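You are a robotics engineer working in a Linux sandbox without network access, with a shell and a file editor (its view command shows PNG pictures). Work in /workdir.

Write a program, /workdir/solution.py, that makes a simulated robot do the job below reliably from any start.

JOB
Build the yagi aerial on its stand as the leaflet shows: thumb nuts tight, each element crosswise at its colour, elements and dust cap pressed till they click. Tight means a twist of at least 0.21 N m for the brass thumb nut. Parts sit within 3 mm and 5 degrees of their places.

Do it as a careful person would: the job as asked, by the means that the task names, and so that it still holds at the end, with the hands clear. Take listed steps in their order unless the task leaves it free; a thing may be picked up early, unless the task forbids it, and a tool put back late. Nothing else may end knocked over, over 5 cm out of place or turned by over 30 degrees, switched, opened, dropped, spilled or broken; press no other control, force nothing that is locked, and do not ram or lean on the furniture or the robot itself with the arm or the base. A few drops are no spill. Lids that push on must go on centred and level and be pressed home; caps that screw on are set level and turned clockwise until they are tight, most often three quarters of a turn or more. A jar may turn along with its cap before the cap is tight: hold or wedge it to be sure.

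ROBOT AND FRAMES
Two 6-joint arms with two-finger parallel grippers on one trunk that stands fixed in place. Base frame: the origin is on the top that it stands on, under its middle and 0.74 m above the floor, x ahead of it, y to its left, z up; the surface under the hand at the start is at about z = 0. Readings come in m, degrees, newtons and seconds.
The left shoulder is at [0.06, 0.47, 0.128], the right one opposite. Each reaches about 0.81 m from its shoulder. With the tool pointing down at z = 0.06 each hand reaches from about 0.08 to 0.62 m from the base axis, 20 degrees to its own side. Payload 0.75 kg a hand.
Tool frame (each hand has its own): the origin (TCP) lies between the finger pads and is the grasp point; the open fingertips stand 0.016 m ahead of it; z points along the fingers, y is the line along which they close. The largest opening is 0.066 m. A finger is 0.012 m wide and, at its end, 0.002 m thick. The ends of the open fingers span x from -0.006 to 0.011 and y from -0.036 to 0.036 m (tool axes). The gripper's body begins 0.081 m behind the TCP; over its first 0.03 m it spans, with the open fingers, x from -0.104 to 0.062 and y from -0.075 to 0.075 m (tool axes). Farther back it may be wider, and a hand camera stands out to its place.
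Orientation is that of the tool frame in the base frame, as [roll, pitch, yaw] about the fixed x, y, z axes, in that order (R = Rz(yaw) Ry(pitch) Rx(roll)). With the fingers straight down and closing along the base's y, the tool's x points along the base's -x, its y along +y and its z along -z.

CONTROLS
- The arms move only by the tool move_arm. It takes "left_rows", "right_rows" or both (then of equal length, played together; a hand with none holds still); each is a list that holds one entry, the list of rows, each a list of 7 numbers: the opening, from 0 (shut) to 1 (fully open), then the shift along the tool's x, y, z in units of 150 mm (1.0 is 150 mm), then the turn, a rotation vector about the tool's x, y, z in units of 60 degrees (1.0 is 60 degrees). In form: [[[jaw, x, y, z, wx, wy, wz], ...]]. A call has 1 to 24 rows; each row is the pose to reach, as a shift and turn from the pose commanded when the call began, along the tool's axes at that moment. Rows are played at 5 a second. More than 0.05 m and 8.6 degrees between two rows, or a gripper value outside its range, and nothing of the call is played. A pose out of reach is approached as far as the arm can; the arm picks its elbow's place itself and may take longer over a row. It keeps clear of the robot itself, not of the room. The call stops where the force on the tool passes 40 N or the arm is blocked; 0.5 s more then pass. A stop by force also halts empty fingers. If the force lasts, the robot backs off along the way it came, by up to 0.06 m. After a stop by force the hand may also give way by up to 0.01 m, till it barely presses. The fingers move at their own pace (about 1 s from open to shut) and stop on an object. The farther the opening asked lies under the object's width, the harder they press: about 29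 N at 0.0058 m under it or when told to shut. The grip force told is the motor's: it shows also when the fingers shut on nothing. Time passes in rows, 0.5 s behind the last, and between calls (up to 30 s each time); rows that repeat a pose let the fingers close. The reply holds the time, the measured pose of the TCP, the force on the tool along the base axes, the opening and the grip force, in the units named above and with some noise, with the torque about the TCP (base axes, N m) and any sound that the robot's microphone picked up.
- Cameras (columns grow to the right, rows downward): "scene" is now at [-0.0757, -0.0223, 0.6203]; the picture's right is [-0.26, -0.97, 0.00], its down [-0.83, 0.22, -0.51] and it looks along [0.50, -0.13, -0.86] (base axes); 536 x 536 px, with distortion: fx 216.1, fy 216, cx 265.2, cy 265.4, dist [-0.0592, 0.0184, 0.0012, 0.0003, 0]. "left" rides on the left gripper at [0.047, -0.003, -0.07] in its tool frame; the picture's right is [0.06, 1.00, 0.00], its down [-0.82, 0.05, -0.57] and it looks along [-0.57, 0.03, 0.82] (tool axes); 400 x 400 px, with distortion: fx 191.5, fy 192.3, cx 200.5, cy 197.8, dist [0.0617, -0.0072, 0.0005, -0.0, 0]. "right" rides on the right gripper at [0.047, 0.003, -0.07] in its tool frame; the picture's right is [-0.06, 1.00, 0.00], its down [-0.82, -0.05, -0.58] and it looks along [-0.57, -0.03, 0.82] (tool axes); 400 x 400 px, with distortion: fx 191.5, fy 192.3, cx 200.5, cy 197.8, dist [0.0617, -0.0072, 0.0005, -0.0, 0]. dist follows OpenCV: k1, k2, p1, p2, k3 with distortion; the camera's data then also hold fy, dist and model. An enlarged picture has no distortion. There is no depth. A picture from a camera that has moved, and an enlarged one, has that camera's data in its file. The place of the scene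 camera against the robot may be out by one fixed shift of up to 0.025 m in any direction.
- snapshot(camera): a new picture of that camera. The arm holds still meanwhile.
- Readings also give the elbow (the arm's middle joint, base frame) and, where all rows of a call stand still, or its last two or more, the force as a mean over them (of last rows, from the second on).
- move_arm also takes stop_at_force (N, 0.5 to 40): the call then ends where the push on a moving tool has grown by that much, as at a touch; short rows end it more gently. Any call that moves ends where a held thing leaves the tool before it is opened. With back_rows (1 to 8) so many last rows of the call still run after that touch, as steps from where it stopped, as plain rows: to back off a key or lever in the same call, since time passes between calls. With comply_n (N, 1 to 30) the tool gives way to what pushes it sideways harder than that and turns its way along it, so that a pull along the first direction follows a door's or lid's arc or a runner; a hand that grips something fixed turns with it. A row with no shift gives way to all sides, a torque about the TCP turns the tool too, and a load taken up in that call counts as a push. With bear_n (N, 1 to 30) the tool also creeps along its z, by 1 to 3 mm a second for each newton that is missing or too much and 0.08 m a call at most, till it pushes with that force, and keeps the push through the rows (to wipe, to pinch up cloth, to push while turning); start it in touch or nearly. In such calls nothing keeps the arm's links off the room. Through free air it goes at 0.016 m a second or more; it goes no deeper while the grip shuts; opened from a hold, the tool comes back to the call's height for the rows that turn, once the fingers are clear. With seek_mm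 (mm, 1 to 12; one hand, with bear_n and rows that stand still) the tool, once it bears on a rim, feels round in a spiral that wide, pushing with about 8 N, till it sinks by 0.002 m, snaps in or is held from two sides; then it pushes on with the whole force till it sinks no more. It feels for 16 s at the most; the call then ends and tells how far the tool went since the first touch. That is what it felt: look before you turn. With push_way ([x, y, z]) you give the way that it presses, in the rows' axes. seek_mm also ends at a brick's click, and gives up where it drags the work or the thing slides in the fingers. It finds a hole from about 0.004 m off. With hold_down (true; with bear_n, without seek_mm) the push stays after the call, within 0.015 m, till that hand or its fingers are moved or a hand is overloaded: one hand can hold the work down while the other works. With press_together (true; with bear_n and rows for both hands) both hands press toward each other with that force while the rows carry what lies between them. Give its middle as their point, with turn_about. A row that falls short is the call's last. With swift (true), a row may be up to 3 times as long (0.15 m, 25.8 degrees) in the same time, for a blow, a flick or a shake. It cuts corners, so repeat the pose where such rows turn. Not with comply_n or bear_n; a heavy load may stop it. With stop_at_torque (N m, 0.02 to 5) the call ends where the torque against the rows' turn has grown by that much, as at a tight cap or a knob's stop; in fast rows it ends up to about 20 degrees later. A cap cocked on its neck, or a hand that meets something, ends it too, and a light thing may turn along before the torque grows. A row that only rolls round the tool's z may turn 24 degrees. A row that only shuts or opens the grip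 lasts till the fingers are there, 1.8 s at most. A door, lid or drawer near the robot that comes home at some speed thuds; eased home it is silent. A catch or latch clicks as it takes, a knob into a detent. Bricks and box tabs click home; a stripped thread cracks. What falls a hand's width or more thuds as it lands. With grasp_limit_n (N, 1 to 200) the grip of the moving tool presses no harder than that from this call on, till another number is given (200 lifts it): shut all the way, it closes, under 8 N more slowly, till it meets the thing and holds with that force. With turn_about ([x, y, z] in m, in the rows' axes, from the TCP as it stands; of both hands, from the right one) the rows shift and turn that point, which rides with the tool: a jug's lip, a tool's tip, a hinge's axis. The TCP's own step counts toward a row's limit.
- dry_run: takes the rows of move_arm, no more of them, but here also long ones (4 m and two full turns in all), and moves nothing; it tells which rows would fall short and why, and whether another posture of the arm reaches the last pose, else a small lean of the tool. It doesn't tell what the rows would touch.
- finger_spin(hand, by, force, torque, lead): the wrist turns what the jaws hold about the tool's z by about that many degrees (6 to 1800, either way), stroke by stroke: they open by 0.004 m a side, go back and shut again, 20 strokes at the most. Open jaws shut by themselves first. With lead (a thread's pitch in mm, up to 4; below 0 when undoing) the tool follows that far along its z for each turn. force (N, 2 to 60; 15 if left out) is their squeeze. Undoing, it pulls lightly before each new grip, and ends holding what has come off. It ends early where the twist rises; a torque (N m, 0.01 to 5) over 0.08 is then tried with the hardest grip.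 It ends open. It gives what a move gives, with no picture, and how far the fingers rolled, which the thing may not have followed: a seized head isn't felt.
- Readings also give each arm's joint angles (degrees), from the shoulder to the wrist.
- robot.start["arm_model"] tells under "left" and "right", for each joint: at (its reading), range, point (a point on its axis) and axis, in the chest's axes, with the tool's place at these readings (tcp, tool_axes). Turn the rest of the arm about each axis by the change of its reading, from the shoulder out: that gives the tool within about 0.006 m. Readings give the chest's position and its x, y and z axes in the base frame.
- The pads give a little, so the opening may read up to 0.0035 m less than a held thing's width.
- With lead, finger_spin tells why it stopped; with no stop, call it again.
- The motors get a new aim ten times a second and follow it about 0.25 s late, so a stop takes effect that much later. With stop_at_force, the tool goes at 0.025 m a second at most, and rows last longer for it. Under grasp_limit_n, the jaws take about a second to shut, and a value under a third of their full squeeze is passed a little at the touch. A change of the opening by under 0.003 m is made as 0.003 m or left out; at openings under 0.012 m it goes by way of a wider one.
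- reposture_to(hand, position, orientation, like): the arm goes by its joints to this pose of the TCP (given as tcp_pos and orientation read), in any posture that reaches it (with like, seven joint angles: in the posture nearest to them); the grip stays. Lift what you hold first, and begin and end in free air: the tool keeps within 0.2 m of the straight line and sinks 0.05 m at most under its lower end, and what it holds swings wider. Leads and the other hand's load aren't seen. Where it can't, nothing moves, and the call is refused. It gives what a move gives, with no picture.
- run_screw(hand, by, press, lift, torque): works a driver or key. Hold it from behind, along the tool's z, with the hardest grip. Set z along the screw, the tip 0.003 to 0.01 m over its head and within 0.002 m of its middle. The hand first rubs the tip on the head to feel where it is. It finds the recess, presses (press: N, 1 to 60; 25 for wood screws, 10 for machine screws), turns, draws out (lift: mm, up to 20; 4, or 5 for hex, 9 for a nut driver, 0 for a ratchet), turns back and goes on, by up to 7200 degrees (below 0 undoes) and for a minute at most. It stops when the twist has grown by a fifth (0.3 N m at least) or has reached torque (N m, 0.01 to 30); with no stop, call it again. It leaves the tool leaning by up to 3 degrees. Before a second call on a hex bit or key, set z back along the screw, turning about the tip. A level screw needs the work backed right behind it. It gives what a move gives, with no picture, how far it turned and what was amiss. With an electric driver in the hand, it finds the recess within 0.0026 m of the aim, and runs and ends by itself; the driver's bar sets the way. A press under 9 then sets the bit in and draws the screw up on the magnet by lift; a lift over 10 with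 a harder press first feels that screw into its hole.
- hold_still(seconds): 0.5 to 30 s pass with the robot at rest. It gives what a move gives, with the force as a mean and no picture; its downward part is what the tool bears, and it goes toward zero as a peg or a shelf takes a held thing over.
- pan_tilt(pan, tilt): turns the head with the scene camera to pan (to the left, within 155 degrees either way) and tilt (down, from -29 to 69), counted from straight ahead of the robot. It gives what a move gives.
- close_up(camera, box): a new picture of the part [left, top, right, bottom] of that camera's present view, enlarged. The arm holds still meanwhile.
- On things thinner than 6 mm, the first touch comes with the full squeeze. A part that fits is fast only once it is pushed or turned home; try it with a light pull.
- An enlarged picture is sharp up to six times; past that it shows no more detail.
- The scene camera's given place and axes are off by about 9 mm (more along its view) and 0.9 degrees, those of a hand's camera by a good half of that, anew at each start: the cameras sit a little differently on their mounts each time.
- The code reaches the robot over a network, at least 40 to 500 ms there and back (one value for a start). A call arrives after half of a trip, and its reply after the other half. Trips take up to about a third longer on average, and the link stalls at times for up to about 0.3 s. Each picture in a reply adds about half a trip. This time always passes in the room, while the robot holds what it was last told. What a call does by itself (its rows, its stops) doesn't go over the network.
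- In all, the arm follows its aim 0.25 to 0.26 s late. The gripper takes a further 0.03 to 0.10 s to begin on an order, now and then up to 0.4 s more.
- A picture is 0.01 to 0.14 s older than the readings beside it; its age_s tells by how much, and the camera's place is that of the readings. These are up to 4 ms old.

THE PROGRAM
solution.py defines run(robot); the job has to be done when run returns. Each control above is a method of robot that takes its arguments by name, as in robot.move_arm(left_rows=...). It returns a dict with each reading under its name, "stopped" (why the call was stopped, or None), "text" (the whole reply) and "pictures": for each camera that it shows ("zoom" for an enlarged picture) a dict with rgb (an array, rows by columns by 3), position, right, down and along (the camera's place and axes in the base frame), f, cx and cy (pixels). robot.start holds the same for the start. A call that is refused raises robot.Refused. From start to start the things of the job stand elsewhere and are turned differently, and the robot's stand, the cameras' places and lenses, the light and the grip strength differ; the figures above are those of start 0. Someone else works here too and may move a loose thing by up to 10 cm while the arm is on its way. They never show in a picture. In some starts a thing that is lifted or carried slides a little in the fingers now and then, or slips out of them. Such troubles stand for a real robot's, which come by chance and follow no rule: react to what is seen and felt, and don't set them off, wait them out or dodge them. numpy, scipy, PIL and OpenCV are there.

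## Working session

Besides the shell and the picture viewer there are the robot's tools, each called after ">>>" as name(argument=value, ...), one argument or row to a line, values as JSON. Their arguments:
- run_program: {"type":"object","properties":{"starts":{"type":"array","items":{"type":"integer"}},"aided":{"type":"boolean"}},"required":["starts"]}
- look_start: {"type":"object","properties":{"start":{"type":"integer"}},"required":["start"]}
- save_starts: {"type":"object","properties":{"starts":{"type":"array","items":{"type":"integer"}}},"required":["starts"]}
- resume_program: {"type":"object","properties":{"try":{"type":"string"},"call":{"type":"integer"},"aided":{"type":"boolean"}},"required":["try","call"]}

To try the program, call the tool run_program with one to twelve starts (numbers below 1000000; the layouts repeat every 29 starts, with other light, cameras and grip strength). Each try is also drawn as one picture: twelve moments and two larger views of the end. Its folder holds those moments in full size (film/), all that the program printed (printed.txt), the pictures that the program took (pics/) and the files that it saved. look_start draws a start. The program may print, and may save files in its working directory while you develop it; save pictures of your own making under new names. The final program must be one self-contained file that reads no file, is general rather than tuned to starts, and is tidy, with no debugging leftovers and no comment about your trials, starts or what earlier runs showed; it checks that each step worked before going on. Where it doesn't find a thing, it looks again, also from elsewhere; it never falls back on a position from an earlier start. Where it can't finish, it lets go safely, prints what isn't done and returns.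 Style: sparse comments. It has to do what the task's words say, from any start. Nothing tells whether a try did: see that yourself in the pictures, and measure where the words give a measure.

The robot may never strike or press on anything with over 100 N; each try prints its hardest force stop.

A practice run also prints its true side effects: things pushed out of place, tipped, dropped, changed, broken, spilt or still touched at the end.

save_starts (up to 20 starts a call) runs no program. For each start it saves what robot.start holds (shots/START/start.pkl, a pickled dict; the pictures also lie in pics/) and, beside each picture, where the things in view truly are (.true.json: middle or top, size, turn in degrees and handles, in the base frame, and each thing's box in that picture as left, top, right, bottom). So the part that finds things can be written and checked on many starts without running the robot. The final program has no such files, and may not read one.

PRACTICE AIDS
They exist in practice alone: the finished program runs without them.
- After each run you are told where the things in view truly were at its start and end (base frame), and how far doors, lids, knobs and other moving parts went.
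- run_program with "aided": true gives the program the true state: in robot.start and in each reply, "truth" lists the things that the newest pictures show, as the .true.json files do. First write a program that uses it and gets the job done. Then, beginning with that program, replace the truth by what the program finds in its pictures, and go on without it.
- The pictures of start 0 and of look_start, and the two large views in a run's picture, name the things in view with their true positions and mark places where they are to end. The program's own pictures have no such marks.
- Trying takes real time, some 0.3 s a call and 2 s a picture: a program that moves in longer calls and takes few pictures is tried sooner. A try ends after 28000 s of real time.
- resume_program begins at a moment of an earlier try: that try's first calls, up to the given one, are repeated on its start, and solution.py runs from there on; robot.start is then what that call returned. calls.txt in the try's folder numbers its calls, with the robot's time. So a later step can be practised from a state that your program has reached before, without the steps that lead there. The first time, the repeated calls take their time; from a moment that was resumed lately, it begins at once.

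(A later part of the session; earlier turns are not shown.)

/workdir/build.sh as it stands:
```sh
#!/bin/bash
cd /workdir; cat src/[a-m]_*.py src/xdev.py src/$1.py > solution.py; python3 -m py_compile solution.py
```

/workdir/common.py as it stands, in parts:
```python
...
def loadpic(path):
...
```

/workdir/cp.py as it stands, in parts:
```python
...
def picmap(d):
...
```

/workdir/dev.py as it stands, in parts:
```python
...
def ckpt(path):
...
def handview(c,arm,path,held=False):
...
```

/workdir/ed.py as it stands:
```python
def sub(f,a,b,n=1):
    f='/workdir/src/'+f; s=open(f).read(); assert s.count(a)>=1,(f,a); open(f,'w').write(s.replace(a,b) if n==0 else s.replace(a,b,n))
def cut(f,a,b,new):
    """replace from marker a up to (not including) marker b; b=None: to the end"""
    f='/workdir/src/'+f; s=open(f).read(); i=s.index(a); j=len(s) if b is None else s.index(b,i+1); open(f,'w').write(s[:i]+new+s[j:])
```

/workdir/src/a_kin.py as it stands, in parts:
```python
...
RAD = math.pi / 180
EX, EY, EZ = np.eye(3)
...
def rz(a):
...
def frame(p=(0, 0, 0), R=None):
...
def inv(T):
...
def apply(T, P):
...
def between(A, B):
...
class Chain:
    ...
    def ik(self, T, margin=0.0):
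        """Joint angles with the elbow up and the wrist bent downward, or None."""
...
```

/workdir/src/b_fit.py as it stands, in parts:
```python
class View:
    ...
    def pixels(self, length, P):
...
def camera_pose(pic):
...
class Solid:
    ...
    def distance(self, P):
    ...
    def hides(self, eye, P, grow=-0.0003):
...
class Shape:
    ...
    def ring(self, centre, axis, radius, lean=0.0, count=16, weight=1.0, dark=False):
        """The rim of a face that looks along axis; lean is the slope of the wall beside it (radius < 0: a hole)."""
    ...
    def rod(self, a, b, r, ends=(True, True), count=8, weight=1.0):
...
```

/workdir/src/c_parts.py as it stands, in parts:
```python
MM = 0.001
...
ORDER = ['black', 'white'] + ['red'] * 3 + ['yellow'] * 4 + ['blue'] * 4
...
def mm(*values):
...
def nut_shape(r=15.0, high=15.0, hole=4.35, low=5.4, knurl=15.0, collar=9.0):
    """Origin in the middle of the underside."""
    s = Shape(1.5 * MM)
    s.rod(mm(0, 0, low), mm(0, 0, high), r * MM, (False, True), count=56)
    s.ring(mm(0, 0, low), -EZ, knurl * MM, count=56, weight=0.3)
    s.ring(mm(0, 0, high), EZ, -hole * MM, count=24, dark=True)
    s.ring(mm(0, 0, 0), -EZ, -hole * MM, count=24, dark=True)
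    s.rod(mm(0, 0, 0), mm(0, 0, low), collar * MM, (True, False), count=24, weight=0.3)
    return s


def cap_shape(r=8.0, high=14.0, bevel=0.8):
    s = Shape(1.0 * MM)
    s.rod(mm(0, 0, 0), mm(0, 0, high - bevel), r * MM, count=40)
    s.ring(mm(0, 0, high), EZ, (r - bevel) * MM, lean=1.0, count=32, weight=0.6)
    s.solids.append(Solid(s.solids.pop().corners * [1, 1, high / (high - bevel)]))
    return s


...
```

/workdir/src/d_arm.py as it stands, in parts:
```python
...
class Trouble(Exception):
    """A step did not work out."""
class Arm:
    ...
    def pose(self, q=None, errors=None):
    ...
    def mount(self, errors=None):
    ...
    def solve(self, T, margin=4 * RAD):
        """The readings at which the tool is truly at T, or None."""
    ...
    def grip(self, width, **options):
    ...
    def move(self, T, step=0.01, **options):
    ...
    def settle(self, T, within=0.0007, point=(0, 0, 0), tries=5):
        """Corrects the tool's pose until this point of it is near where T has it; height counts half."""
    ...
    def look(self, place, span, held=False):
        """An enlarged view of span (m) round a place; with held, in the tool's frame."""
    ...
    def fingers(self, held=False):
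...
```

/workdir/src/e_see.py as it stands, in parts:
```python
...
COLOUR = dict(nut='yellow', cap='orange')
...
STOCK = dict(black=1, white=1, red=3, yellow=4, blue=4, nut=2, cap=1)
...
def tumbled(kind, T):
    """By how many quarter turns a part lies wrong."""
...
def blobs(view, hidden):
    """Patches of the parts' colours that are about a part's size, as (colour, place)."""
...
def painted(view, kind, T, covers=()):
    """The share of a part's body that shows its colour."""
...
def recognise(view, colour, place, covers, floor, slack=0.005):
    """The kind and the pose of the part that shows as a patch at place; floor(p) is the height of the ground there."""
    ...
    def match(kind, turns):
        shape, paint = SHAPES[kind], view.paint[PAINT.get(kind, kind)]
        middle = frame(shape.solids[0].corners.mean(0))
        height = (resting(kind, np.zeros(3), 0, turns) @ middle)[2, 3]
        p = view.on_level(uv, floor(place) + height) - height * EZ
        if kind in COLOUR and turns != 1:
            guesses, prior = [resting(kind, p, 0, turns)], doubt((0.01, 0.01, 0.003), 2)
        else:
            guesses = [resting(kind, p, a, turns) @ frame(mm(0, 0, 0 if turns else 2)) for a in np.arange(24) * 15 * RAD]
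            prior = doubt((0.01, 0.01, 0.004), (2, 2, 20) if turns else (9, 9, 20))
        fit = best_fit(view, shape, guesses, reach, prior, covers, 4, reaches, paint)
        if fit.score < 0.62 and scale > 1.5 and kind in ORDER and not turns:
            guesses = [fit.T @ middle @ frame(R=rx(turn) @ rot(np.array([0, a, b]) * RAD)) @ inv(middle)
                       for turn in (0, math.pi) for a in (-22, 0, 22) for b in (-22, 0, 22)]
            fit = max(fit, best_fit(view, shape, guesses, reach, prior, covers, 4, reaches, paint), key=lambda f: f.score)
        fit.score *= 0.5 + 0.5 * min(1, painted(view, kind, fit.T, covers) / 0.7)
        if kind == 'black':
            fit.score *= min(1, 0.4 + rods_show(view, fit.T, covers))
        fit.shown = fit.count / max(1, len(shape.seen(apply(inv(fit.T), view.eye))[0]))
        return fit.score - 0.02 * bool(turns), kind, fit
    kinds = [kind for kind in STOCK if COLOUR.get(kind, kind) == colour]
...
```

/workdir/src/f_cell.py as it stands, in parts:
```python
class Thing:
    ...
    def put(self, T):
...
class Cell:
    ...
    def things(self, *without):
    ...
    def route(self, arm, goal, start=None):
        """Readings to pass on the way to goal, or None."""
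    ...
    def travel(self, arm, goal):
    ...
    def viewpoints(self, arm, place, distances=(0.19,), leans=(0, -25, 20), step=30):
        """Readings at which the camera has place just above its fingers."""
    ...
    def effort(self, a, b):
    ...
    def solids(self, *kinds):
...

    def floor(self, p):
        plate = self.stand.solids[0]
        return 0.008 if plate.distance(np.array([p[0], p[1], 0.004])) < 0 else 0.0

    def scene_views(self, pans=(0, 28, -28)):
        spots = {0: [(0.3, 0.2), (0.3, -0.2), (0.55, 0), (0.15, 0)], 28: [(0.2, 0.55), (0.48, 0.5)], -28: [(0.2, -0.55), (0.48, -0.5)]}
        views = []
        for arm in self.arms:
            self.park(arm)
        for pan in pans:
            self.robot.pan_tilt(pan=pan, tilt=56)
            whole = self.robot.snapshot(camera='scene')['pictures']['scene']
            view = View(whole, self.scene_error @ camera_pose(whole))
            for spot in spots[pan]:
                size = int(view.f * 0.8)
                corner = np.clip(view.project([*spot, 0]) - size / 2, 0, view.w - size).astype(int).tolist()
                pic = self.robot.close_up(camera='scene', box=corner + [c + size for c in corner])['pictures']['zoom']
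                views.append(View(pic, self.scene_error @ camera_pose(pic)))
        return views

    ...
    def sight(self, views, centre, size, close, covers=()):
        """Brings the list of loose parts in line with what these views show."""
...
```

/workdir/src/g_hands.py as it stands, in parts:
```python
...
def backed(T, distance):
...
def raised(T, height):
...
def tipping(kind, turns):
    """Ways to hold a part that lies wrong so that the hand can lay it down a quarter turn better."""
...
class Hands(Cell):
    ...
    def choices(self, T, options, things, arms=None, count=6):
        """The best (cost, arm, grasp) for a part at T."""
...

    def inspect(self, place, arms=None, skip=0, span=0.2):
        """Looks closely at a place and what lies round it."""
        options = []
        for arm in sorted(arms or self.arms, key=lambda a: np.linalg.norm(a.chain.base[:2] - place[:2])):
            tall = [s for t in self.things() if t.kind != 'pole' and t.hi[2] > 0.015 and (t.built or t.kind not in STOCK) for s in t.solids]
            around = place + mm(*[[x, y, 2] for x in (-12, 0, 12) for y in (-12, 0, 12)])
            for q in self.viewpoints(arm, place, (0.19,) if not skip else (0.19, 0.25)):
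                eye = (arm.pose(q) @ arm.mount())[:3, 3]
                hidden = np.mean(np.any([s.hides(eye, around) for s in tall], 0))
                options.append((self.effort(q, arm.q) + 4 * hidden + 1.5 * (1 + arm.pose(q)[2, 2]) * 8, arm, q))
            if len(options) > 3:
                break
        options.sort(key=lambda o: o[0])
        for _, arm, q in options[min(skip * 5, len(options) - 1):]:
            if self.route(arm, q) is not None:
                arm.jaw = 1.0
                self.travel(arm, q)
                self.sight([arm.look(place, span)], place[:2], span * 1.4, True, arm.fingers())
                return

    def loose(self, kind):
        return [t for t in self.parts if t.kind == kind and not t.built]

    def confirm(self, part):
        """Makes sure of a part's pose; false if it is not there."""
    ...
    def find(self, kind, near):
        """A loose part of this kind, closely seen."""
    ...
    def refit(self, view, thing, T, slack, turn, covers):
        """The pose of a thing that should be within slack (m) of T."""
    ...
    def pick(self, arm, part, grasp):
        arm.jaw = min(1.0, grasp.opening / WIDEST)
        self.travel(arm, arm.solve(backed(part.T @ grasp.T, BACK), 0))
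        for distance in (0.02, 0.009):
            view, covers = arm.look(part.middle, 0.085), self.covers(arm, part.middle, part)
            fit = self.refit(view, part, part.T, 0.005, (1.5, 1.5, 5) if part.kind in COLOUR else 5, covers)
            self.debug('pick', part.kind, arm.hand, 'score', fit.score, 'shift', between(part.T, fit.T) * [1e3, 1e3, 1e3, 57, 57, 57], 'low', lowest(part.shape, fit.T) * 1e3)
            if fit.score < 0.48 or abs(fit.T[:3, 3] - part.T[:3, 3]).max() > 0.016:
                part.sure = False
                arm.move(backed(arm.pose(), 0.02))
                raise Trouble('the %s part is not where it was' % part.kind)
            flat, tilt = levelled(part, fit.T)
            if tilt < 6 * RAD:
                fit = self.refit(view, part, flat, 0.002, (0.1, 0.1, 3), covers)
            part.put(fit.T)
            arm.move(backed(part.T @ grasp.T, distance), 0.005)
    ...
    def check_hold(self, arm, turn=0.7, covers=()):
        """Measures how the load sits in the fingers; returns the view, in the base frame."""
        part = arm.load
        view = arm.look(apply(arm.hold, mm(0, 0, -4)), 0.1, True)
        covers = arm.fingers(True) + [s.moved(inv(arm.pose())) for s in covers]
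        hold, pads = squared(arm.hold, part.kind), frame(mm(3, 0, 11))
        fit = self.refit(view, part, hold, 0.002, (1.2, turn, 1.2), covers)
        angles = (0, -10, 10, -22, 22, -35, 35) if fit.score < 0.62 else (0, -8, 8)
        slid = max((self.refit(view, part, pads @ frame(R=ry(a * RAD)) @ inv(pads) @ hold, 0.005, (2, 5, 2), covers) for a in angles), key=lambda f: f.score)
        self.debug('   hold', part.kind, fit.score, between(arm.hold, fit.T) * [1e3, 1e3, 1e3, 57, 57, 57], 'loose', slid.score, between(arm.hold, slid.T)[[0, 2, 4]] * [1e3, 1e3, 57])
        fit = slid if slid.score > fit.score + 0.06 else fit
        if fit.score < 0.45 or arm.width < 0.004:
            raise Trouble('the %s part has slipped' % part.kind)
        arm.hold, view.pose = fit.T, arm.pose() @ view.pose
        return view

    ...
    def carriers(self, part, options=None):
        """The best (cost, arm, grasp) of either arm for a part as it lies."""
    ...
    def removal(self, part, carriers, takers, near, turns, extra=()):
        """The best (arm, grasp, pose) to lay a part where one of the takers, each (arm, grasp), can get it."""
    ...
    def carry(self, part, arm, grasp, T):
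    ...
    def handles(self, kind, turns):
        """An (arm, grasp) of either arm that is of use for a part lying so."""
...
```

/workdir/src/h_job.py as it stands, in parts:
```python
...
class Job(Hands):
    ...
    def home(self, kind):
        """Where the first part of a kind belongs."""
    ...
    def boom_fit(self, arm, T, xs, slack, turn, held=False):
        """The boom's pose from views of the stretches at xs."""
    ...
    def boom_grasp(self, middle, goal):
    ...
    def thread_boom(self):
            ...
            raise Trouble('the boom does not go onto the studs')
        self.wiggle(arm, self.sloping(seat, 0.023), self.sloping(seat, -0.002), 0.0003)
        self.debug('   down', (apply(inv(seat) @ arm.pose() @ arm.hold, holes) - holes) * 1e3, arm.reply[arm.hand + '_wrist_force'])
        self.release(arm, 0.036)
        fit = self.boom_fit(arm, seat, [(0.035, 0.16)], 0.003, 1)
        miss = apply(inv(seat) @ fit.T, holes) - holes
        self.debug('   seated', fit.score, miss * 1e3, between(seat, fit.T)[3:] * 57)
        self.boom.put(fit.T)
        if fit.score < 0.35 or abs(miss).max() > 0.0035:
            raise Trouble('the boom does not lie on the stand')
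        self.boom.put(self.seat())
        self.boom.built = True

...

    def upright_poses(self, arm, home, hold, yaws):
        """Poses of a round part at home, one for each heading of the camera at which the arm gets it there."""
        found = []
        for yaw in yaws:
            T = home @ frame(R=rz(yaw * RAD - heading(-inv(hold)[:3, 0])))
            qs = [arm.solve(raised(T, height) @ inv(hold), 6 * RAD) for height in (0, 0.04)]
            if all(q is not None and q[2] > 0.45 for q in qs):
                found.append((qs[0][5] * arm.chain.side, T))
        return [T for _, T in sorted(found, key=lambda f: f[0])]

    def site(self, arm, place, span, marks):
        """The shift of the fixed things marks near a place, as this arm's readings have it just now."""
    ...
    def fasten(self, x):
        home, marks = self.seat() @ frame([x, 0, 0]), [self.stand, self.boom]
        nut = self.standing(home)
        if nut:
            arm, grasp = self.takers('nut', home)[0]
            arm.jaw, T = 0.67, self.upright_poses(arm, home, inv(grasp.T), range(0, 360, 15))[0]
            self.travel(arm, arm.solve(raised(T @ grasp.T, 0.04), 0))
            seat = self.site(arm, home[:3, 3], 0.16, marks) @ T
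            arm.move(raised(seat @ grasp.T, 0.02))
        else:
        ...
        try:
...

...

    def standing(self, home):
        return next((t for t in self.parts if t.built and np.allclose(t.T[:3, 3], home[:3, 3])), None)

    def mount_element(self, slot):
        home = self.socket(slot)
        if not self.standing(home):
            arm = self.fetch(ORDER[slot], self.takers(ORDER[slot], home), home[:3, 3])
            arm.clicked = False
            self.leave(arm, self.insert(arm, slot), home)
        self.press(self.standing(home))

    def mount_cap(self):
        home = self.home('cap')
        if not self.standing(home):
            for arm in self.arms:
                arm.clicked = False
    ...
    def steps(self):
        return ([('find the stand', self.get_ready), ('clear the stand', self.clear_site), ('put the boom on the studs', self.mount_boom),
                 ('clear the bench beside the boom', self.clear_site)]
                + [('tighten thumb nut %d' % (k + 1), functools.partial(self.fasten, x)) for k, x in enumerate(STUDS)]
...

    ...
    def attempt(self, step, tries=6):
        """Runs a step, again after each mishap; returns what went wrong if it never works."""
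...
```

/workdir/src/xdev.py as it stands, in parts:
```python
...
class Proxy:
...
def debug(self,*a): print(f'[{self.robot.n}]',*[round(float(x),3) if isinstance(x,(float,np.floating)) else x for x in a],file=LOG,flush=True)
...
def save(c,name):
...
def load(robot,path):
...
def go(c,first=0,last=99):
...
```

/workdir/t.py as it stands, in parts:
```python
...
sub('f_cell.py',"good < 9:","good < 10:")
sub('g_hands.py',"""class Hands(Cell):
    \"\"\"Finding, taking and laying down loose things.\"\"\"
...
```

View /workdir/v/a.png

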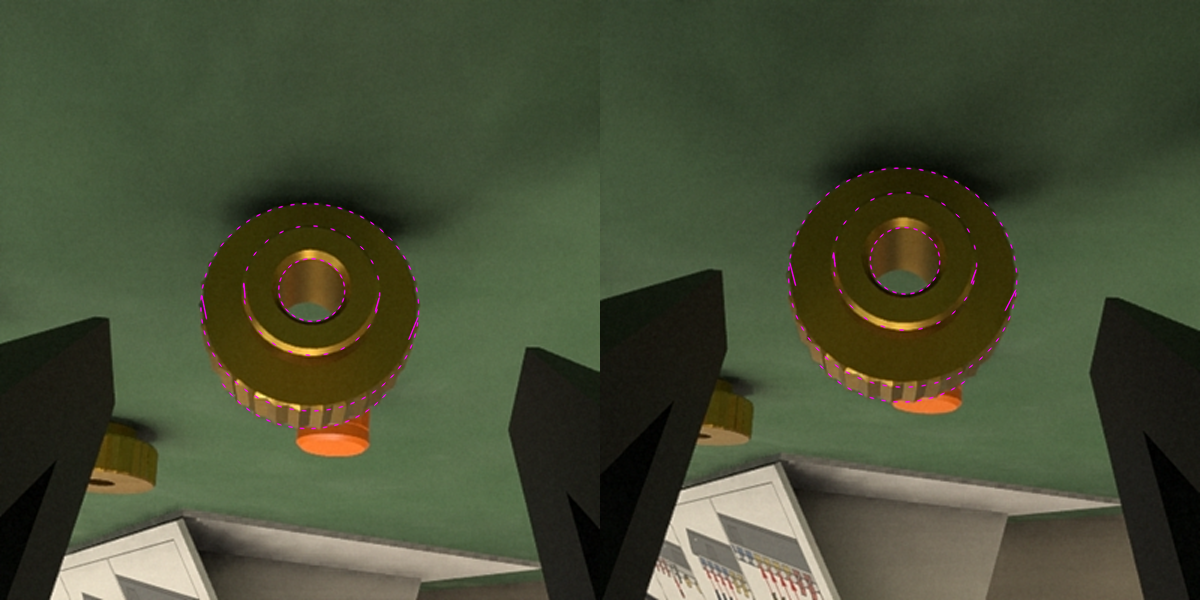

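```bash
cd /workdir; python3 - <<'E'
from ed import *
sub('c_parts.py',"s.ring(mm(0, 0, 0), -EZ, -hole * MM, count=24, dark=True)","s.ring(mm(0, 0, 0), -EZ, -5 * MM, count=24, weight=0.6)")
sub('c_parts.py',"""    s.rod(mm(0, 0, 0), mm(0, 0, high - bevel), r * MM, count=40)""","""    s.rod(mm(0, 0, 0), mm(0, 0, high - bevel), r * MM, count=40)
    s.ring(mm(0, 0, 0), -EZ, -5.6 * MM, count=40)""")
sub('g_hands.py',"if fit.score < 0.48 or abs(","if fit.score < (0.38 if tumbled(part.kind, part.T) else 0.48) or abs(")
sub('g_hands.py',"if fit.score < 0.45 or arm.width < 0.004:","if fit.score < 0.4 or arm.width < 0.004:")
E
sed -n '/^def cap_shape/,/^def boom_shape/p' src/c_parts.py; cat > src/x7.py <<'E'
def run(robot):
    self=load(Proxy(robot),'/workdir/runs/037_start0/ck_tumbled.pkl')
    near=np.array([0.4,0.25,0])
    self.parts=[t for t in self.parts if t.kind!='cap']
    for kind in ('nut','cap'):
      try:
        part=self.find(kind,near) if kind=='cap' else [t for t in self.parts if t.kind=='nut' and tumbled('nut',t.T)][0]
        self.confirm(part)
        for turns in range(1+tumbled(kind,part.T),3):
            for rep in range(2):
                opts=tipping(kind,turns)
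                spins=[part.T@frame(R=rz(a*RAD)) for a in (range(0,360,30) if kind in COLOUR and turns==1 else (0,))]
                part.put(min(spins,key=lambda T:min((c[0] for c in self.choices(T,opts,self.things(part),count=1)),default=9)))
                plan=self.removal(part,self.carriers(part,opts),self.handles(kind,turns),near,turns)
                if plan: break
                self.carry(part,*self.removal(part,self.carriers(part),list(itertools.product(self.arms,opts[:2])),near,turns-1))
            self.carry(part,*plan)
            part.sure=False
            place=part.middle
            for skip in range(2):
                self.inspect(place,skip=skip)
                self.debug('SEEN',[(t.kind,tumbled(t.kind,t.T),t.sure,t.middle*1e3) for t in self.parts if np.linalg.norm(t.middle-place)<0.03])
            part=min(self.parts,key=lambda t:np.linalg.norm(t.middle-place))
      except Exception: self.debug(traceback.format_exc())
    save(self,'tumbled')
E
./build.sh x7
```

```text
def cap_shape(r=8.0, high=14.0, bevel=0.8):
    s = Shape(1.0 * MM)
    s.rod(mm(0, 0, 0), mm(0, 0, high - bevel), r * MM, count=40)
    s.ring(mm(0, 0, 0), -EZ, -5.6 * MM, count=40)
    s.ring(mm(0, 0, high), EZ, (r - bevel) * MM, lean=1.0, count=32, weight=0.6)
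    s.solids.append(Solid(s.solids.pop().corners * [1, 1, high / (high - bevel)]))
    return s


def boom_shape(end=17.0, hole=4.2, deep=1.4, bore=4.4, sunk=1.2, mark=10.0, inner=6.0, skirt=12.0, first=100.0, second=55.0):
```

>>> resume_program(
  try="037_start0",
  call=286,
  aided=true,
)

```text
start 0: the program ran to its end; ended at 587 s after 87 calls; force stops 0; side effects: none; picture: runs/038_start0/film.png
truly, at the start (base frame, m): aerial boom middle [0.385, -0.097, 0.01], turned -89.0 degrees; brass thumb nut middle [0.474, 0.193, 0.008], turned -93.0 degrees; brass thumb nut middle [0.426, 0.203, 0.008], turned -92.0 degrees; black reflector middle [0.484, 0.067, 0.006], turned -162.0 degrees; white dipole middle [0.238, 0.036, 0.01], turned -174.0 degrees; red director middle [0.205, 0.267, 0.006], turned -16.0 degrees; red director middle [0.181, 0.387, 0.006], turned 6.0 degrees; red director middle [0.465, -0.242, 0.006], turned -119.0 degrees; yellow director middle [0.315, -0.092, 0.014], turned 40.0 degrees; yellow director middle [0.444, -0.411, 0.006], turned 19.0 degrees; yellow director middle [0.302, -0.364, 0.01], turned -81.0 degrees; blue director middle [0.412, 0.263, 0.006], turned -18.0 degrees; blue director middle [0.387, -0.618, 0.006], turned -147.0 degrees; blue director middle [0.212, -0.305, 0.006], turned -22.0 degrees; blue director middle [0.187, -0.386, 0.006], turned -155.0 degrees; orange dust cap middle [0.502, 0.264, 0.007], turned -65.0 degrees
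truly, at the end (base frame, m):
```

```bash
cd /workdir; cut -c1-190 runs/038_start0/log.txt | grep -vE "  at|width 2|width 1";  python3 cp.py 038_start0 $(grep SEEN runs/038_start0/log.txt | sed 's/\].*//; s/\[//') $(grep "hold cap" runs/038_start0/log.txt | sed 's/\].*//; s/\[//' | tail -2)
```

```text
[286] restage nut left width 0.03 open 0.044 cost 0.0 from [460.1  319.66  12.56] to [455. 320.  15.] 1 2
[288] pick nut left score 0.638 shift [-1.26 -0.65  3.65  0.22  0.07  0.51] low 1.176
[290] pick nut left score 0.654 shift [ 0.11  0.58  0.23 -0.34 -0.26  0.11] low 1.199
[298]    hold nut 0.628 [-0.33 -2.34  0.4   0.05 -0.07 -0.06] loose 0.639 [-0.54  0.84 -0.53]
[300]    hold nut 0.711 [ 0.06  0.03  0.03  0.15 -0.11 -0.13] loose 0.71 [ 0.01  0.11 -0.33]
[306] SEEN [('nut', 0, True, array([453.02, 319.  ,   4.54]))]
[308] SEEN [('nut', 2, True, array([452.95, 321.17,   3.42]))]
[325] restage cap left width 0.016 open 0.03 cost 0.0 from [509.52 170.71   7.51] to [373.94 403.5    7.9 ] 0 1
[327] pick cap left score 0.8 shift [-1.59 -2.25  0.54 -1.52  2.26 -1.63] low 0.796
[329] pick cap left score 0.791 shift [-0.27 -0.01  0.16 -1.35  1.33 -0.8 ] low 1.012
[340]    hold cap 0.803 [ 1.35 -0.62  0.41  0.23 -0.51 -0.2 ] loose 0.819 [ 1.24  0.27 -1.8 ]
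[342]    hold cap 0.811 [-0.08  0.07 -0.18 -0.2  -0.06  0.19] loose 0.811 [-0.08 -0.24 -0.24]
[348] SEEN [('cap', 1, True, array([381.  , 397.38,   8.85]))]
[350] SEEN [('cap', 1, True, array([381.08, 396.45,   9.2 ]))]
[350] restage cap left width 0.016 open 0.03 cost 0.0 from [381.08 396.45   9.2 ] to [405. 400.  14.] 1 2
[352] pick cap left score 0.693 shift [ 1.31  1.91  0.35  0.22  0.3  -2.67] low 1.567
[354] pick cap left score 0.619 shift [ 0.26 -0.49 -0.43 -0.27 -0.66  1.16] low 1.188
[363]    hold cap 0.691 [ 1.08 -0.36  0.6   0.19 -0.52  0.19] loose 0.751 [ 0.73  1.78 -3.37]
[365]    hold cap 0.778 [-0.02  0.04  0.19 -0.06  0.26 -0.06] loose 0.79 [-0.03  0.15  0.94]
[371] SEEN [('cap', 2, True, array([405.43, 397.99,   4.68]))]
[373] SEEN [('cap', 2, True, array([404.94, 396.69,   4.34]))]
[373] CHECKPOINT tumbled calls 373 clock 586.9 real 211 cpu 13
[306, 308, 348, 350, 371, 373, 363, 365]
```

View /workdir/v/a.png

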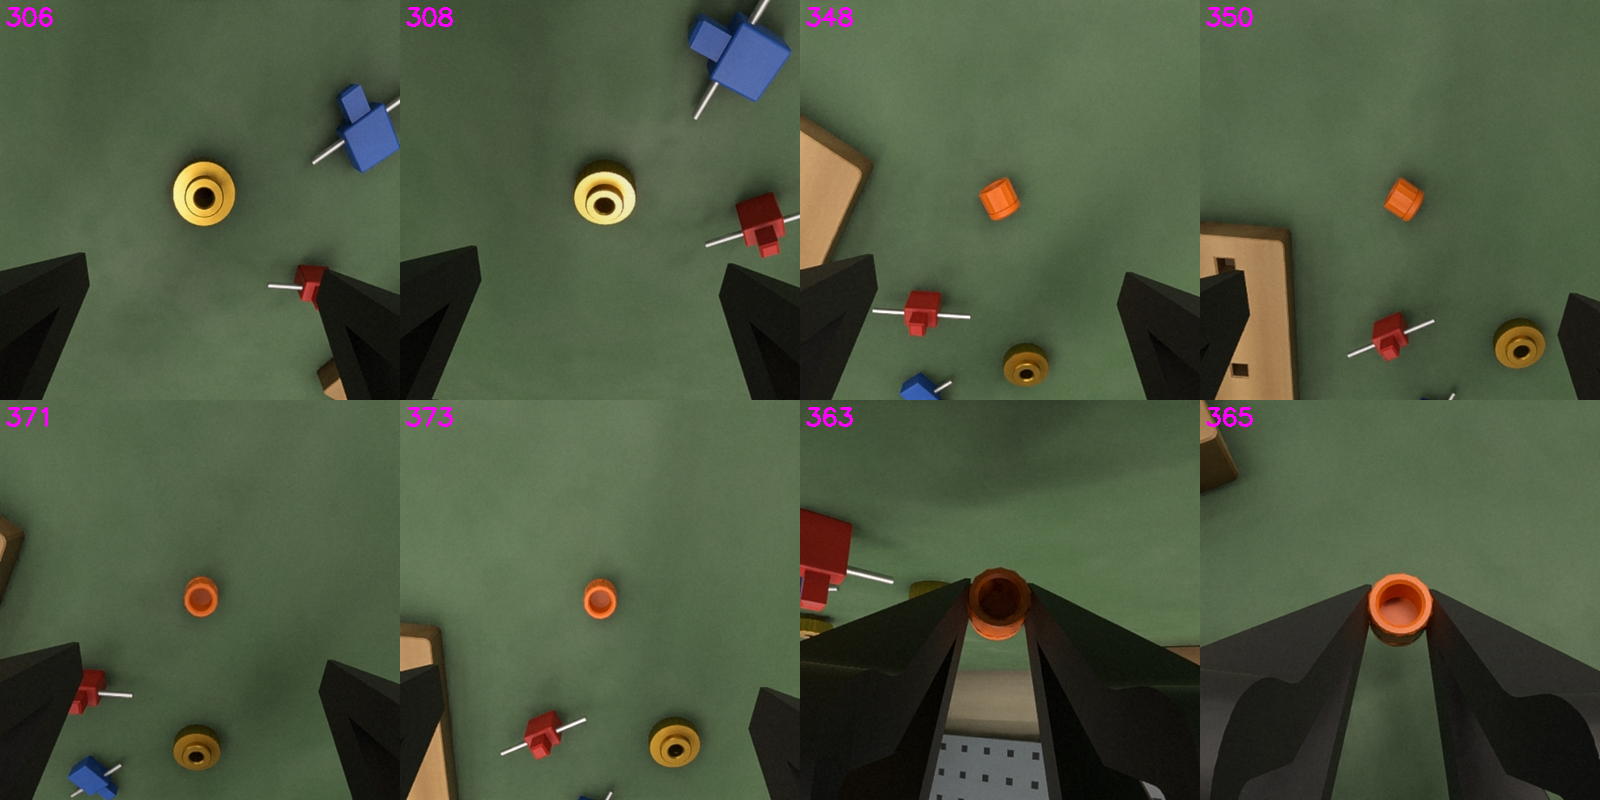

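```bash
cd /workdir; python3 - <<'E'
from ed import *
sub('c_parts.py',"""    s.rod(mm(0, 0, 0), mm(0, 0, low), collar * MM, (True, False), count=24, weight=0.3)""","""    s.ring(mm(0, 0, 0), -EZ, collar * MM, count=56)
    s.rod(mm(0, 0, 0), mm(0, 0, low), collar * MM, (False, False), weight=0.3)""")
sub('c_parts.py',"s.ring(mm(0, 0, 0), -EZ, -5.6 * MM, count=40)","s.ring(mm(0, 0, 0), -EZ, -5.8 * MM, count=60, dark=True)")
sub('e_see.py',"        return fit.score - 0.02 * bool(turns), kind, fit","        DBG.append((kind, turns, round(fit.score, 2)))\n        return fit.score - 0.02 * bool(turns), kind, fit")
E
cat > t.py <<'E'
from dev import *
from cp import picmap
DBG=[]
for run,ck,calls in (('038_start0','tumbled',(306,308,348,350,371,373)),('037_start0','tumbled',(219,221,244)),('035_start4','s0',range(20,100)),('035_start6','s0',range(80,130)),('035_start2','s0',range(80,130))):
    c=ckpt(f'runs/{run}/ck_{ck}.pkl'); M=picmap('runs/'+run)
    for n in calls:
        if n not in M: continue
        p=loadpic(M[n])
        if p['rgb'].shape[0]!=400 or p['position'][2]>0.5: continue
        for arm in c.arms:
            q=arm.chain.ik(camera_pose(p)@inv(arm.nominal_eye))
            if q is not None and (arm.hand=='left')==(p['position'][1]>0): break
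        else: continue
        v,q=handview(c,arm,M[n])
        for colour,pl in blobs(v,[]):
            if colour in('yellow','orange') and v.pixels(MM,pl)>1.2:
                DBG.clear(); kind,fit=recognise(v,colour,pl,[],c.floor)
                if kind!='yellow': print(run,n,kind,tumbled(kind,fit.T),round(v.pixels(MM,pl),1),[d[1:] for d in DBG if d[0]==kind])
E
python3 t.py | sed 's/np.float64//g'
```

```text
Traceback (most recent call last):
  File "/workdir/t.py", line 17, in <module>
    DBG.clear(); kind,fit=recognise(v,colour,pl,[],c.floor)
                          ~~~~~~~~~^^^^^^^^^^^^^^^^^^^^^^^^
  File "<string>", line 238, in recognise
  File "<string>", line 235, in match
NameError: name 'DBG' is not defined
```

```bash
cd /workdir; sed -i 's/^DBG=\[\]/import dev; DBG=dev.DBG=[]/' t.py; python3 t.py | sed 's/np.float64//g'
```

```text
038_start0 306 nut 0 2.1 [(0, (0.76)), (1, (0.44)), (2, (0.77))]
038_start0 308 nut 2 2.1 [(0, (0.68)), (1, (0.53)), (2, (0.74))]
038_start0 348 nut 0 1.5 [(0, (0.67)), (1, (0.52)), (2, (0.69))]
038_start0 348 cap 1 2.1 [(0, (0.54)), (1, (0.78)), (2, (0.3))]
038_start0 350 nut 0 1.7 [(0, (0.68)), (1, (0.54)), (2, (0.69))]
038_start0 350 cap 1 2.0 [(0, (0.49)), (1, (0.75)), (2, (0.22))]
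038_start0 371 nut 2 1.6 [(0, (0.67)), (1, (0.52)), (2, (0.7))]
038_start0 371 cap 2 2.1 [(0, (0.82)), (1, (0.41)), (2, (0.84))]
038_start0 373 nut 0 1.7 [(0, (0.7)), (1, (0.55)), (2, (0.71))]
038_start0 373 cap 0 2.0 [(0, (0.83)), (1, (0.43)), (2, (0.84))]
037_start0 219 nut 1 2.0 [(0, (0.3)), (1, (0.74)), (2, (0.55))]
037_start0 221 nut 1 2.0 [(0, (0.4)), (1, (0.81)), (2, (0.48))]
037_start0 221 cap 0 2.8 [(0, (0.79)), (1, (0.54)), (2, (0.41))]
037_start0 244 nut 1 2.4 [(0, (0.21)), (1, (0.78)), (2, (0.41))]
037_start0 244 nut 0 1.7 [(0, (0.88)), (1, (0.53)), (2, (0.45))]
037_start0 244 cap 0 2.1 [(0, (0.75)), (1, (0.42)), (2, (0.4))]
035_start4 30 nut 0 1.4 [(0, (0.81)), (1, (0.62)), (2, (0.55))]
035_start4 35 nut 1 1.4 [(0, (0.18)), (1, (0.33)), (2, (0.25))]
035_start4 37 nut 0 1.4 [(0, (0.85)), (1, (0.52)), (2, (0.48))]
035_start4 39 nut 0 1.4 [(0, (0.86)), (1, (0.47)), (2, (0.45))]
035_start4 41 nut 0 1.4 [(0, (0.52)), (1, (0.53)), (2, (0.33))]
035_start4 43 nut 0 1.5 [(0, (0.85)), (1, (0.46)), (2, (0.46))]
035_start4 47 nut 0 1.4 [(0, (0.86)), (1, (0.53)), (2, (0.4))]
035_start4 56 nut 0 1.4 [(0, (0.83)), (1, (0.46)), (2, (0.58))]
035_start4 60 nut 1 1.6 [(0, (0.19)), (1, (0.53)), (2, (0.2))]
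035_start4 72 nut 0 1.6 [(0, (0.81)), (1, (0.47)), (2, (0.4))]
035_start4 76 nut 1 1.4 [(0, (0.41)), (1, (0.5)), (2, (0.24))]
035_start4 76 nut 0 1.2 [(0, (0.82)), (1, (0.64)), (2, (0.55))]
035_start4 89 nut 0 2.1 [(0, (0.87)), (1, (0.43)), (2, (0.44))]
035_start4 89 cap 0 1.4 [(0, (0.82)), (1, (0.72)), (2, (0.68))]
035_start6 92 nut 0 2.0 [(0, (0.85)), (1, (0.46)), (2, (0.44))]
035_start6 92 nut 0 1.7 [(0, (0.6)), (1, (0.42)), (2, (0.23))]
035_start6 92 cap 0 1.5 [(0, (0.82)), (1, (0.73)), (2, (0.5))]
035_start6 124 nut 1 3.2 [(0, (0.22)), (1, (0.45)), (2, (0.29))]
035_start6 126 nut 1 3.5 [(0, (0.27)), (1, (0.54)), (2, (0.33))]
035_start2 89 nut 0 2.6 [(0, (0.81)), (1, (0.39)), (2, (0.25))]
035_start2 89 nut 0 2.1 [(0, (0.87)), (1, (0.38)), (2, (0.44))]
035_start2 107 nut 1 3.1 [(0, (0.08)), (1, (0.23)), (2, (0.12))]
035_start2 109 nut 1 3.2 [(0, (0.09)), (1, (0.26)), (2, (0.13))]
```

```bash
cd /workdir; python3 - <<'E'
from ed import *
sub('e_see.py',"        DBG.append((kind, turns, round(fit.score, 2)))\n        return fit.score - 0.02 * bool(turns), kind, fit","        return fit.score + (0, -0.05, 0.06)[turns] - (turns > 0 and fit.score < 0.6), kind, fit")
E
cat > src/x7.py <<'E'
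def run(robot):
    self=load(Proxy(robot),'/workdir/runs/038_start0/ck_tumbled.pkl')
    for t in self.parts: t.sure=False
    self.parts=[t for t in self.parts if t.kind not in('nut',) or t.middle[1]>0.28]
    go(self,4,9)
    self.attempt(self.mount_cap)
E
./build.sh x7
```

```text
(no output)
```

>>> resume_program(
  try="038_start0",
  call=373,
  aided=true,
)

```text
start 0: the program ran to its end; ended at 1323 s after 450 calls; force stops 0; side effects: none; picture: runs/039_start0/film.png
truly, at the start (base frame, m): aerial boom middle [0.385, -0.097, 0.01], turned -89.0 degrees; brass thumb nut middle [0.474, 0.193, 0.008], turned -93.0 degrees; brass thumb nut middle [0.426, 0.203, 0.008], turned -92.0 degrees; black reflector middle [0.484, 0.067, 0.006], turned -162.0 degrees; white dipole middle [0.238, 0.036, 0.01], turned -174.0 degrees; red director middle [0.205, 0.267, 0.006], turned -16.0 degrees; red director middle [0.181, 0.387, 0.006], turned 6.0 degrees; red director middle [0.465, -0.242, 0.006], turned -119.0 degrees; yellow director middle [0.315, -0.092, 0.014], turned 40.0 degrees; yellow director middle [0.444, -0.411, 0.006], turned 19.0 degrees; yellow director middle [0.302, -0.364, 0.01], turned -81.0 degrees; blue director middle [0.412, 0.263, 0.006], turned -18.0 degrees; blue director middle [0.387, -0.618, 0.006], turned -147.0 degrees; blue director middle [0.212, -0.305, 0.006], turned -22.0 degrees; blue director middle [0.187, -0.386, 0.006], turned -155.0 degrees; orange dust cap middle [0.502, 0.264, 0.007], turned -65.0 degrees
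truly, at the end (base frame, m): 
DONE
```

```bash
cd /workdir; cat > lg.sh <<'E'
#!/bin/bash
# lg.sh RUN [pattern]: condensed log
cd /workdir; sed 's/stopped in row//; s/; the commanded pose is now the measured one//; s/the torque grew by the amount asked/TQ/' runs/$1/log.txt | grep -E "${2:-TROUBLE|FAILED|DONE|Trace|Error|restage|wrench|left the|passed its}" | cut -c1-${3:-170}
E
chmod +x lg.sh; ./lg.sh 039_start0 "TROUBLE|FAILED|DONE|restage|wrench|STEP|roll|height|snap|click"
```

```text
[373] STEP 4 tighten thumb nut 1
[375] restage nut left width 0.03 open 0.044 cost 0.0 from [454.53 317.39   3.09] to [210.1  168.83  14.91] 2 1
[399] restage nut left width 0.03 open 0.044 cost 0.0 from [202.06 159.86   9.68] to [205. 120.   0.] 1 0
[458]    roll None 163.661 [-0.11, -0.14, -0.01] [4.4, -2.7, -6.5] [288.98 124.28  84.52]
[460]    height [-0.41 -0.2   5.21]
[465]    roll None 164.378 [0.17, -0.06, 0.01] [4.6, -6.0, -5.0] [288.89 124.38  83.52]
[467]    height [-0.38 -0.19  4.19]
[473]    roll None 164.208 [0.26, -0.11, 0.02] [-3.2, 3.2, 0.5] [289.27 123.78  82.18]
[475]    height [-0.61 -0.15  2.8 ]
[481]    roll None 164.11 [-0.26, 0.03, 0.06] [6.4, -6.2, -2.8] [288.11 125.08  81.82]
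[483]    height [-0.7  -0.28  1.89]
[490]    roll None 163.831 [0.18, 0.06, 0.02] [3.3, -3.6, -8.2] [289.3  124.07  81.82]
[492]    height [-0.88  0.06  0.33]
[497]    roll  5 (left hand): TQ 35.263 [0.15, 0.18, -0.19] [0.4, 1.0, -0.7] [288.92 126.34  79.1 ]
[499]    height [ 0.65 -1.12 -0.25]
[510]    wrench [0.   0.21 0.15 0.15 0.26 0.35 0.44] [-3.0, 1.7, 1.7]
[512]    height [ 0.46 -1.6  -0.39]
[514] STEP 5 tighten thumb nut 2
[549]    roll None 164.029 [0.14, 0.01, 0.03] [0.9, -0.8, -8.6] [288.59  68.79  86.27]
[551]    height [-0.79  0.63  4.85]
[555]    roll None 164.459 [0.02, -0.13, 0.04] [-2.5, 1.2, -1.7] [288.21  69.19  81.34]
[557]    height [-0.74  0.76  3.52]
[562]    roll None 164.154 [0.14, 0.16, 0.07] [6.2, -7.3, -5.0] [288.11  69.59  82.05]
[564]    height [-0.86  0.84  2.13]
[569]    roll None 164.759 [0.4, -0.13, 0.0] [-3.2, 3.7, 0.7] [288.7   68.89  80.02]
[571]    height [-0.84  0.89  1.2 ]
[578]    roll None 164.251 [0.24, 0.03, 0.07] [1.4, -4.9, 2.6] [288.22  69.19  77.93]
[580]    height [-0.49  0.79  0.39]
[586]    roll  6 (left hand): TQ 49.506 [0.22, 0.02, -0.29] [0.4, -0.7, 0.2] [288.11  69.96  79.45]
[588]    height [ 0.29 -0.38 -0.42]
[596]    wrench [0.   0.23 0.19 0.16 0.28 0.37 0.39] [0.9, -1.5, 2.2]
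[598]    height [ 0.16 -0.52 -0.78]
[600] STEP 6 press in element 1 (black)
[600] restage black left width 0.033 open 0.047 cost 0.8 from [488.6   60.45   6.21] to [374.75   9.09   6.  ] 0 0
   SAY 654 heard: snap
[658] STEP 7 press in element 2 (white)
[663] restage white left width 0.024 open 0.038 cost 0.3 from [236.22  32.92  11.06] to [374.75   9.09   8.  ] 0 0
   SAY 708 heard: snap
[712] STEP 8 press in element 3 (red)
[714] restage red right width 0.018 open 0.032 cost 0.0 from [ 461.3  -243.34    5.34] to [180.  -50.5   6. ] 0 0
   SAY 750 heard: snap
[754] DONE
[758] restage cap left width 0.016 open 0.03 cost 0.0 from [411.07 395.93   3.4 ] to [405.  -33.    7.9] 2 1
[780] restage cap right width 0.016 open 0.03 cost 0.0 from [403.35 -40.08   6.48] to [380. -40.   0.] 1 0
   SAY 820 heard: snap
```

```bash
cd /workdir; cat runs/035_start3/printed.txt | head -5; ls runs/035_start3/film | head -20; for s in 0 2 3 4 5 6; do grep -h "seated" runs/035_start$s/log.txt; done; grep "CHECKPOINT s20" runs/035_start3/log.txt; python3 - <<'E'
import json,glob
for s in (0,2,3,4,5,6):
    d=json.load(open(glob.glob(f'/workdir/shots/{s}/pics/*scene*.true.json')[0]))
    if s==3: print(str(d)[:900])
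E
grep "   boom" runs/035_start3/log.txt | awk 'NR%9==0' | cut -c1-80
```

```text
DONE
00_0s.png
01_44s.png
02_97s.png
03_168s.png
04_268s.png
05_403s.png
06_603s.png
07_681s.png
08_843s.png
09_1041s.png
10_1284s.png
11_1519s.png
[195]    seated 0.635 [1.58 0.06 0.23] [ 0.3  -0.08  0.03]
[164]    seated 0.647 [ 1.14 -0.19  0.52] [ 1.06 -0.11  0.09]
[202]    seated 0.747 [-3.28 -0.33 -1.42] [ 0.   -0.    0.28]
[184]    seated 0.726 [-0.6  -0.31 -1.  ] [ 0.24 -0.02  0.21]
[160]    seated 0.652 [ 0.04  0.23 -0.6 ] [ 0.86 -0.09  0.02]
[181]    seated 0.637 [ 1.32  0.2  -0.77] [ 0.47 -0.05  0.02]
[971] CHECKPOINT s20 calls 971 clock 1518.8 real 1357 cpu 59
{'time_s': 0.0, 'things': [{'name': 'aerial boom', 'centre': [0.377, 0.036, 0.01], 'size': [0.49, 0.022, 0.02], 'yaw': -88.0, 'tilt': 0, 'foot_top_z': [0.0, 0.02], 'box': [207, 248, 371, 281]}, {'name': 'brass thumb nut', 'centre': [0.48, 0.398, 0.008], 'size': [0.03, 0.03, 0.015], 'yaw': -97.0, 'tilt': 0, 'foot_top_z': [0.0, 0.015], 'box': [182, 218, 192, 226]}, {'name': 'brass thumb nut', 'centre': [0.368, 0.427, 0.008], 'size': [0.03, 0.03, 0.015], 'yaw': -92.0, 'tilt': 0, 'foot_top_z': [0.0, 0.015], 'box': [160, 241, 170, 250]}, {'name': 'black reflector', 'centre': [0.157, 0.602, 0.006], 'size': [0.012, 0.066, 0.033], 'yaw': 47.0, 'tilt': 90, 'foot_top_z': [0.0, 0.012], 'box': [73, 286, 90, 299]}, {'name': 'white dipole', 'centre': [0.154, 0.132, 0.008], 'size': [0.016, 0.06, 0.043], 'yaw': -21.0, 'tilt': 90, 'foot_top_z': [0.0, 0.016], 'box': [226, 320, 246, 335]}, {'name': 'red di
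[518]    boom 0.771 [ 1.03  0.85 -0.27 -0.04  0.01  0.05] tip [ 0.08  1.79 35.32
[631]    boom 0.719 [ 1.71 -1.26 -0.62  0.24 -0.04  0.06] tip [-0.16  0.27  6.57
[748]    boom 0.768 [ 2.39 -1.53 -0.13  0.2  -0.01  0.13] tip [ 1.73  0.35 17.83
[859]    boom 0.767 [ 3.51 -0.71 -0.25  0.22  0.02  0.05] tip [ 0.26  3.73 36.62
```

```bash
cd /workdir; python3 - <<'E'
from ed import *
sub('h_job.py',"if fit.score < 0.35 or abs(miss).max() > 0.0035:","if fit.score < 0.35 or (abs(miss) > mm(7, 4, 4)).any():")
sub('h_job.py',"    def upright_poses(",'''    def straighten_boom(self):
        """Centres the boom's far end on its rest block by shutting the fingers round it there."""
        arm, grasp = self.boom_grasp(394, self.seat())
        end, bias, arm.jaw = mm(394, 0, 0), 0.0, 0.8
        self.travel(arm, arm.solve(backed(self.seat() @ grasp.T, 0.04), 0))
        for tries in range(5):
            seat = self.site(arm, apply(self.seat(), end), 0.18, [self.stand]) @ self.seat()
            fit = self.boom_fit(arm, seat, [(end[0], 0.18)], 0.004, 0.5)
            miss = apply(inv(seat) @ fit.T, end) - end
            self.debug('   straight', arm.hand, fit.score, miss * 1e3)
            if fit.score > 0.35 and abs(miss[1]) < 0.0009 + 0.0002 * tries:
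                return
            bias -= 0.5 * np.clip(miss[1], -0.003, 0.003) * bool(tries)
            goal = seat @ frame([0, bias, 0.004]) @ grasp.T
            arm.move(goal, 0.006)
            arm.settle(goal, 0.0005, mm(0, 0, 12))
            arm.grip(0)
            arm.grip(0.05)
            arm.move(backed(goal, 0.036))
        raise Trouble('the boom does not lie straight')

    def upright_poses(''')
sub('h_job.py',"""                 ('clear the bench beside the boom', self.clear_site)]""","""                 ('straighten the boom', self.straighten_boom), ('clear the bench beside the boom', self.clear_site)]""")
sub('h_job.py',"""    def standing(self, home):
        return next((t for t in self.parts if t.built and np.allclose(t.T[:3, 3], home[:3, 3])), None)
""","""    def standing(self, home):
        return next((t for t in self.parts if t.built and np.allclose(t.T[:3, 3], home[:3, 3])), None)

    def landed(self, kind, home):
        \"\"\"The part that stands on home, also if it got there by slipping from the fingers.\"\"\"
        if not self.standing(home) and any(np.linalg.norm((p - home[:3, 3])[:2]) < 0.03 for p in self.lost):
            arm, part = self.view(home[:3, 3]), Thing(kind, home)
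            view, covers = arm.look(part.middle, 0.1), self.covers(arm, part.middle)
            fit = self.refit(view, part, raised(home, 0.005), 0.004, 2, covers)
            self.debug('landed', kind, fit.score, between(home, fit.T) * [1e3, 1e3, 1e3, 57, 57, 57])
            if fit.score > 0.6 and painted(view, kind, fit.T, covers) > 0.5:
                part.built, self.lost = True, []
                self.parts.append(part)
        return self.standing(home)
""")
sub('h_job.py',"""        if not self.standing(home):
            arm = self.fetch""","""        if not self.landed(ORDER[slot], home):
            arm = self.fetch""")
sub('h_job.py',"""        if not self.standing(home):
            for arm""","""        if not self.landed('cap', home):
            for arm""")
sub('h_job.py',"        nut = self.standing(home)\n","        nut = self.landed('nut', home)\n")
cut('g_hands.py','    def inspect(','    def loose(','''    def view(self, place, skip=0):
        """Brings a hand's camera over a place; returns that arm."""
        options, around = [], place + mm(*[[x, y, 2] for x in (-12, 0, 12) for y in (-12, 0, 12)])
        tall = [s for t in self.things() if t.kind != 'pole' and t.hi[2] > 0.015 and (t.built or t.kind not in STOCK) for s in t.solids]
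        for arm in sorted(self.arms, key=lambda a: np.linalg.norm(a.chain.base[:2] - place[:2])):
            for q in self.viewpoints(arm, place, (0.19,) if not skip else (0.19, 0.25)):
                eye = (arm.pose(q) @ arm.mount())[:3, 3]
                hidden = np.mean(np.any([s.hides(eye, around) for s in tall], 0))
                options.append((self.effort(q, arm.q) + 4 * hidden + 12 * (1 + arm.pose(q)[2, 2]), arm, q))
            if len(options) > 3:
                break
        options.sort(key=lambda o: o[0])
        for _, arm, q in options[min(skip * 5, len(options) - 1):]:
            if self.route(arm, q) is not None:
                arm.jaw = 1.0
                self.travel(arm, q)
                return arm
        return None

    def inspect(self, place, skip=0, span=0.2):
        """Looks closely at a place and what lies round it."""
        arm = self.view(place, skip)
        if arm:
            self.sight([arm.look(place, span)], place[:2], span * 1.4, True, arm.fingers())

''')
sub('h_job.py',"""            arm, part = self.view(home[:3, 3]), Thing(kind, home)
""","""            arm, part = self.view(home[:3, 3]) or self.arms[0], Thing(kind, home)
""")
cut('f_cell.py','    def floor(','    def scene_views','''    def floor(self, p):
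        low = [self.stand.solids[0]] + [t.solids[0] for t in self.furniture if t.hi[2] < 0.03]
        return max([0.0] + [s.corners[:, 2].max() for s in low if s.distance(np.r_[p[:2], 0.004]) < 0])

''')
E
./build.sh x5
```

```text
(no output)
```

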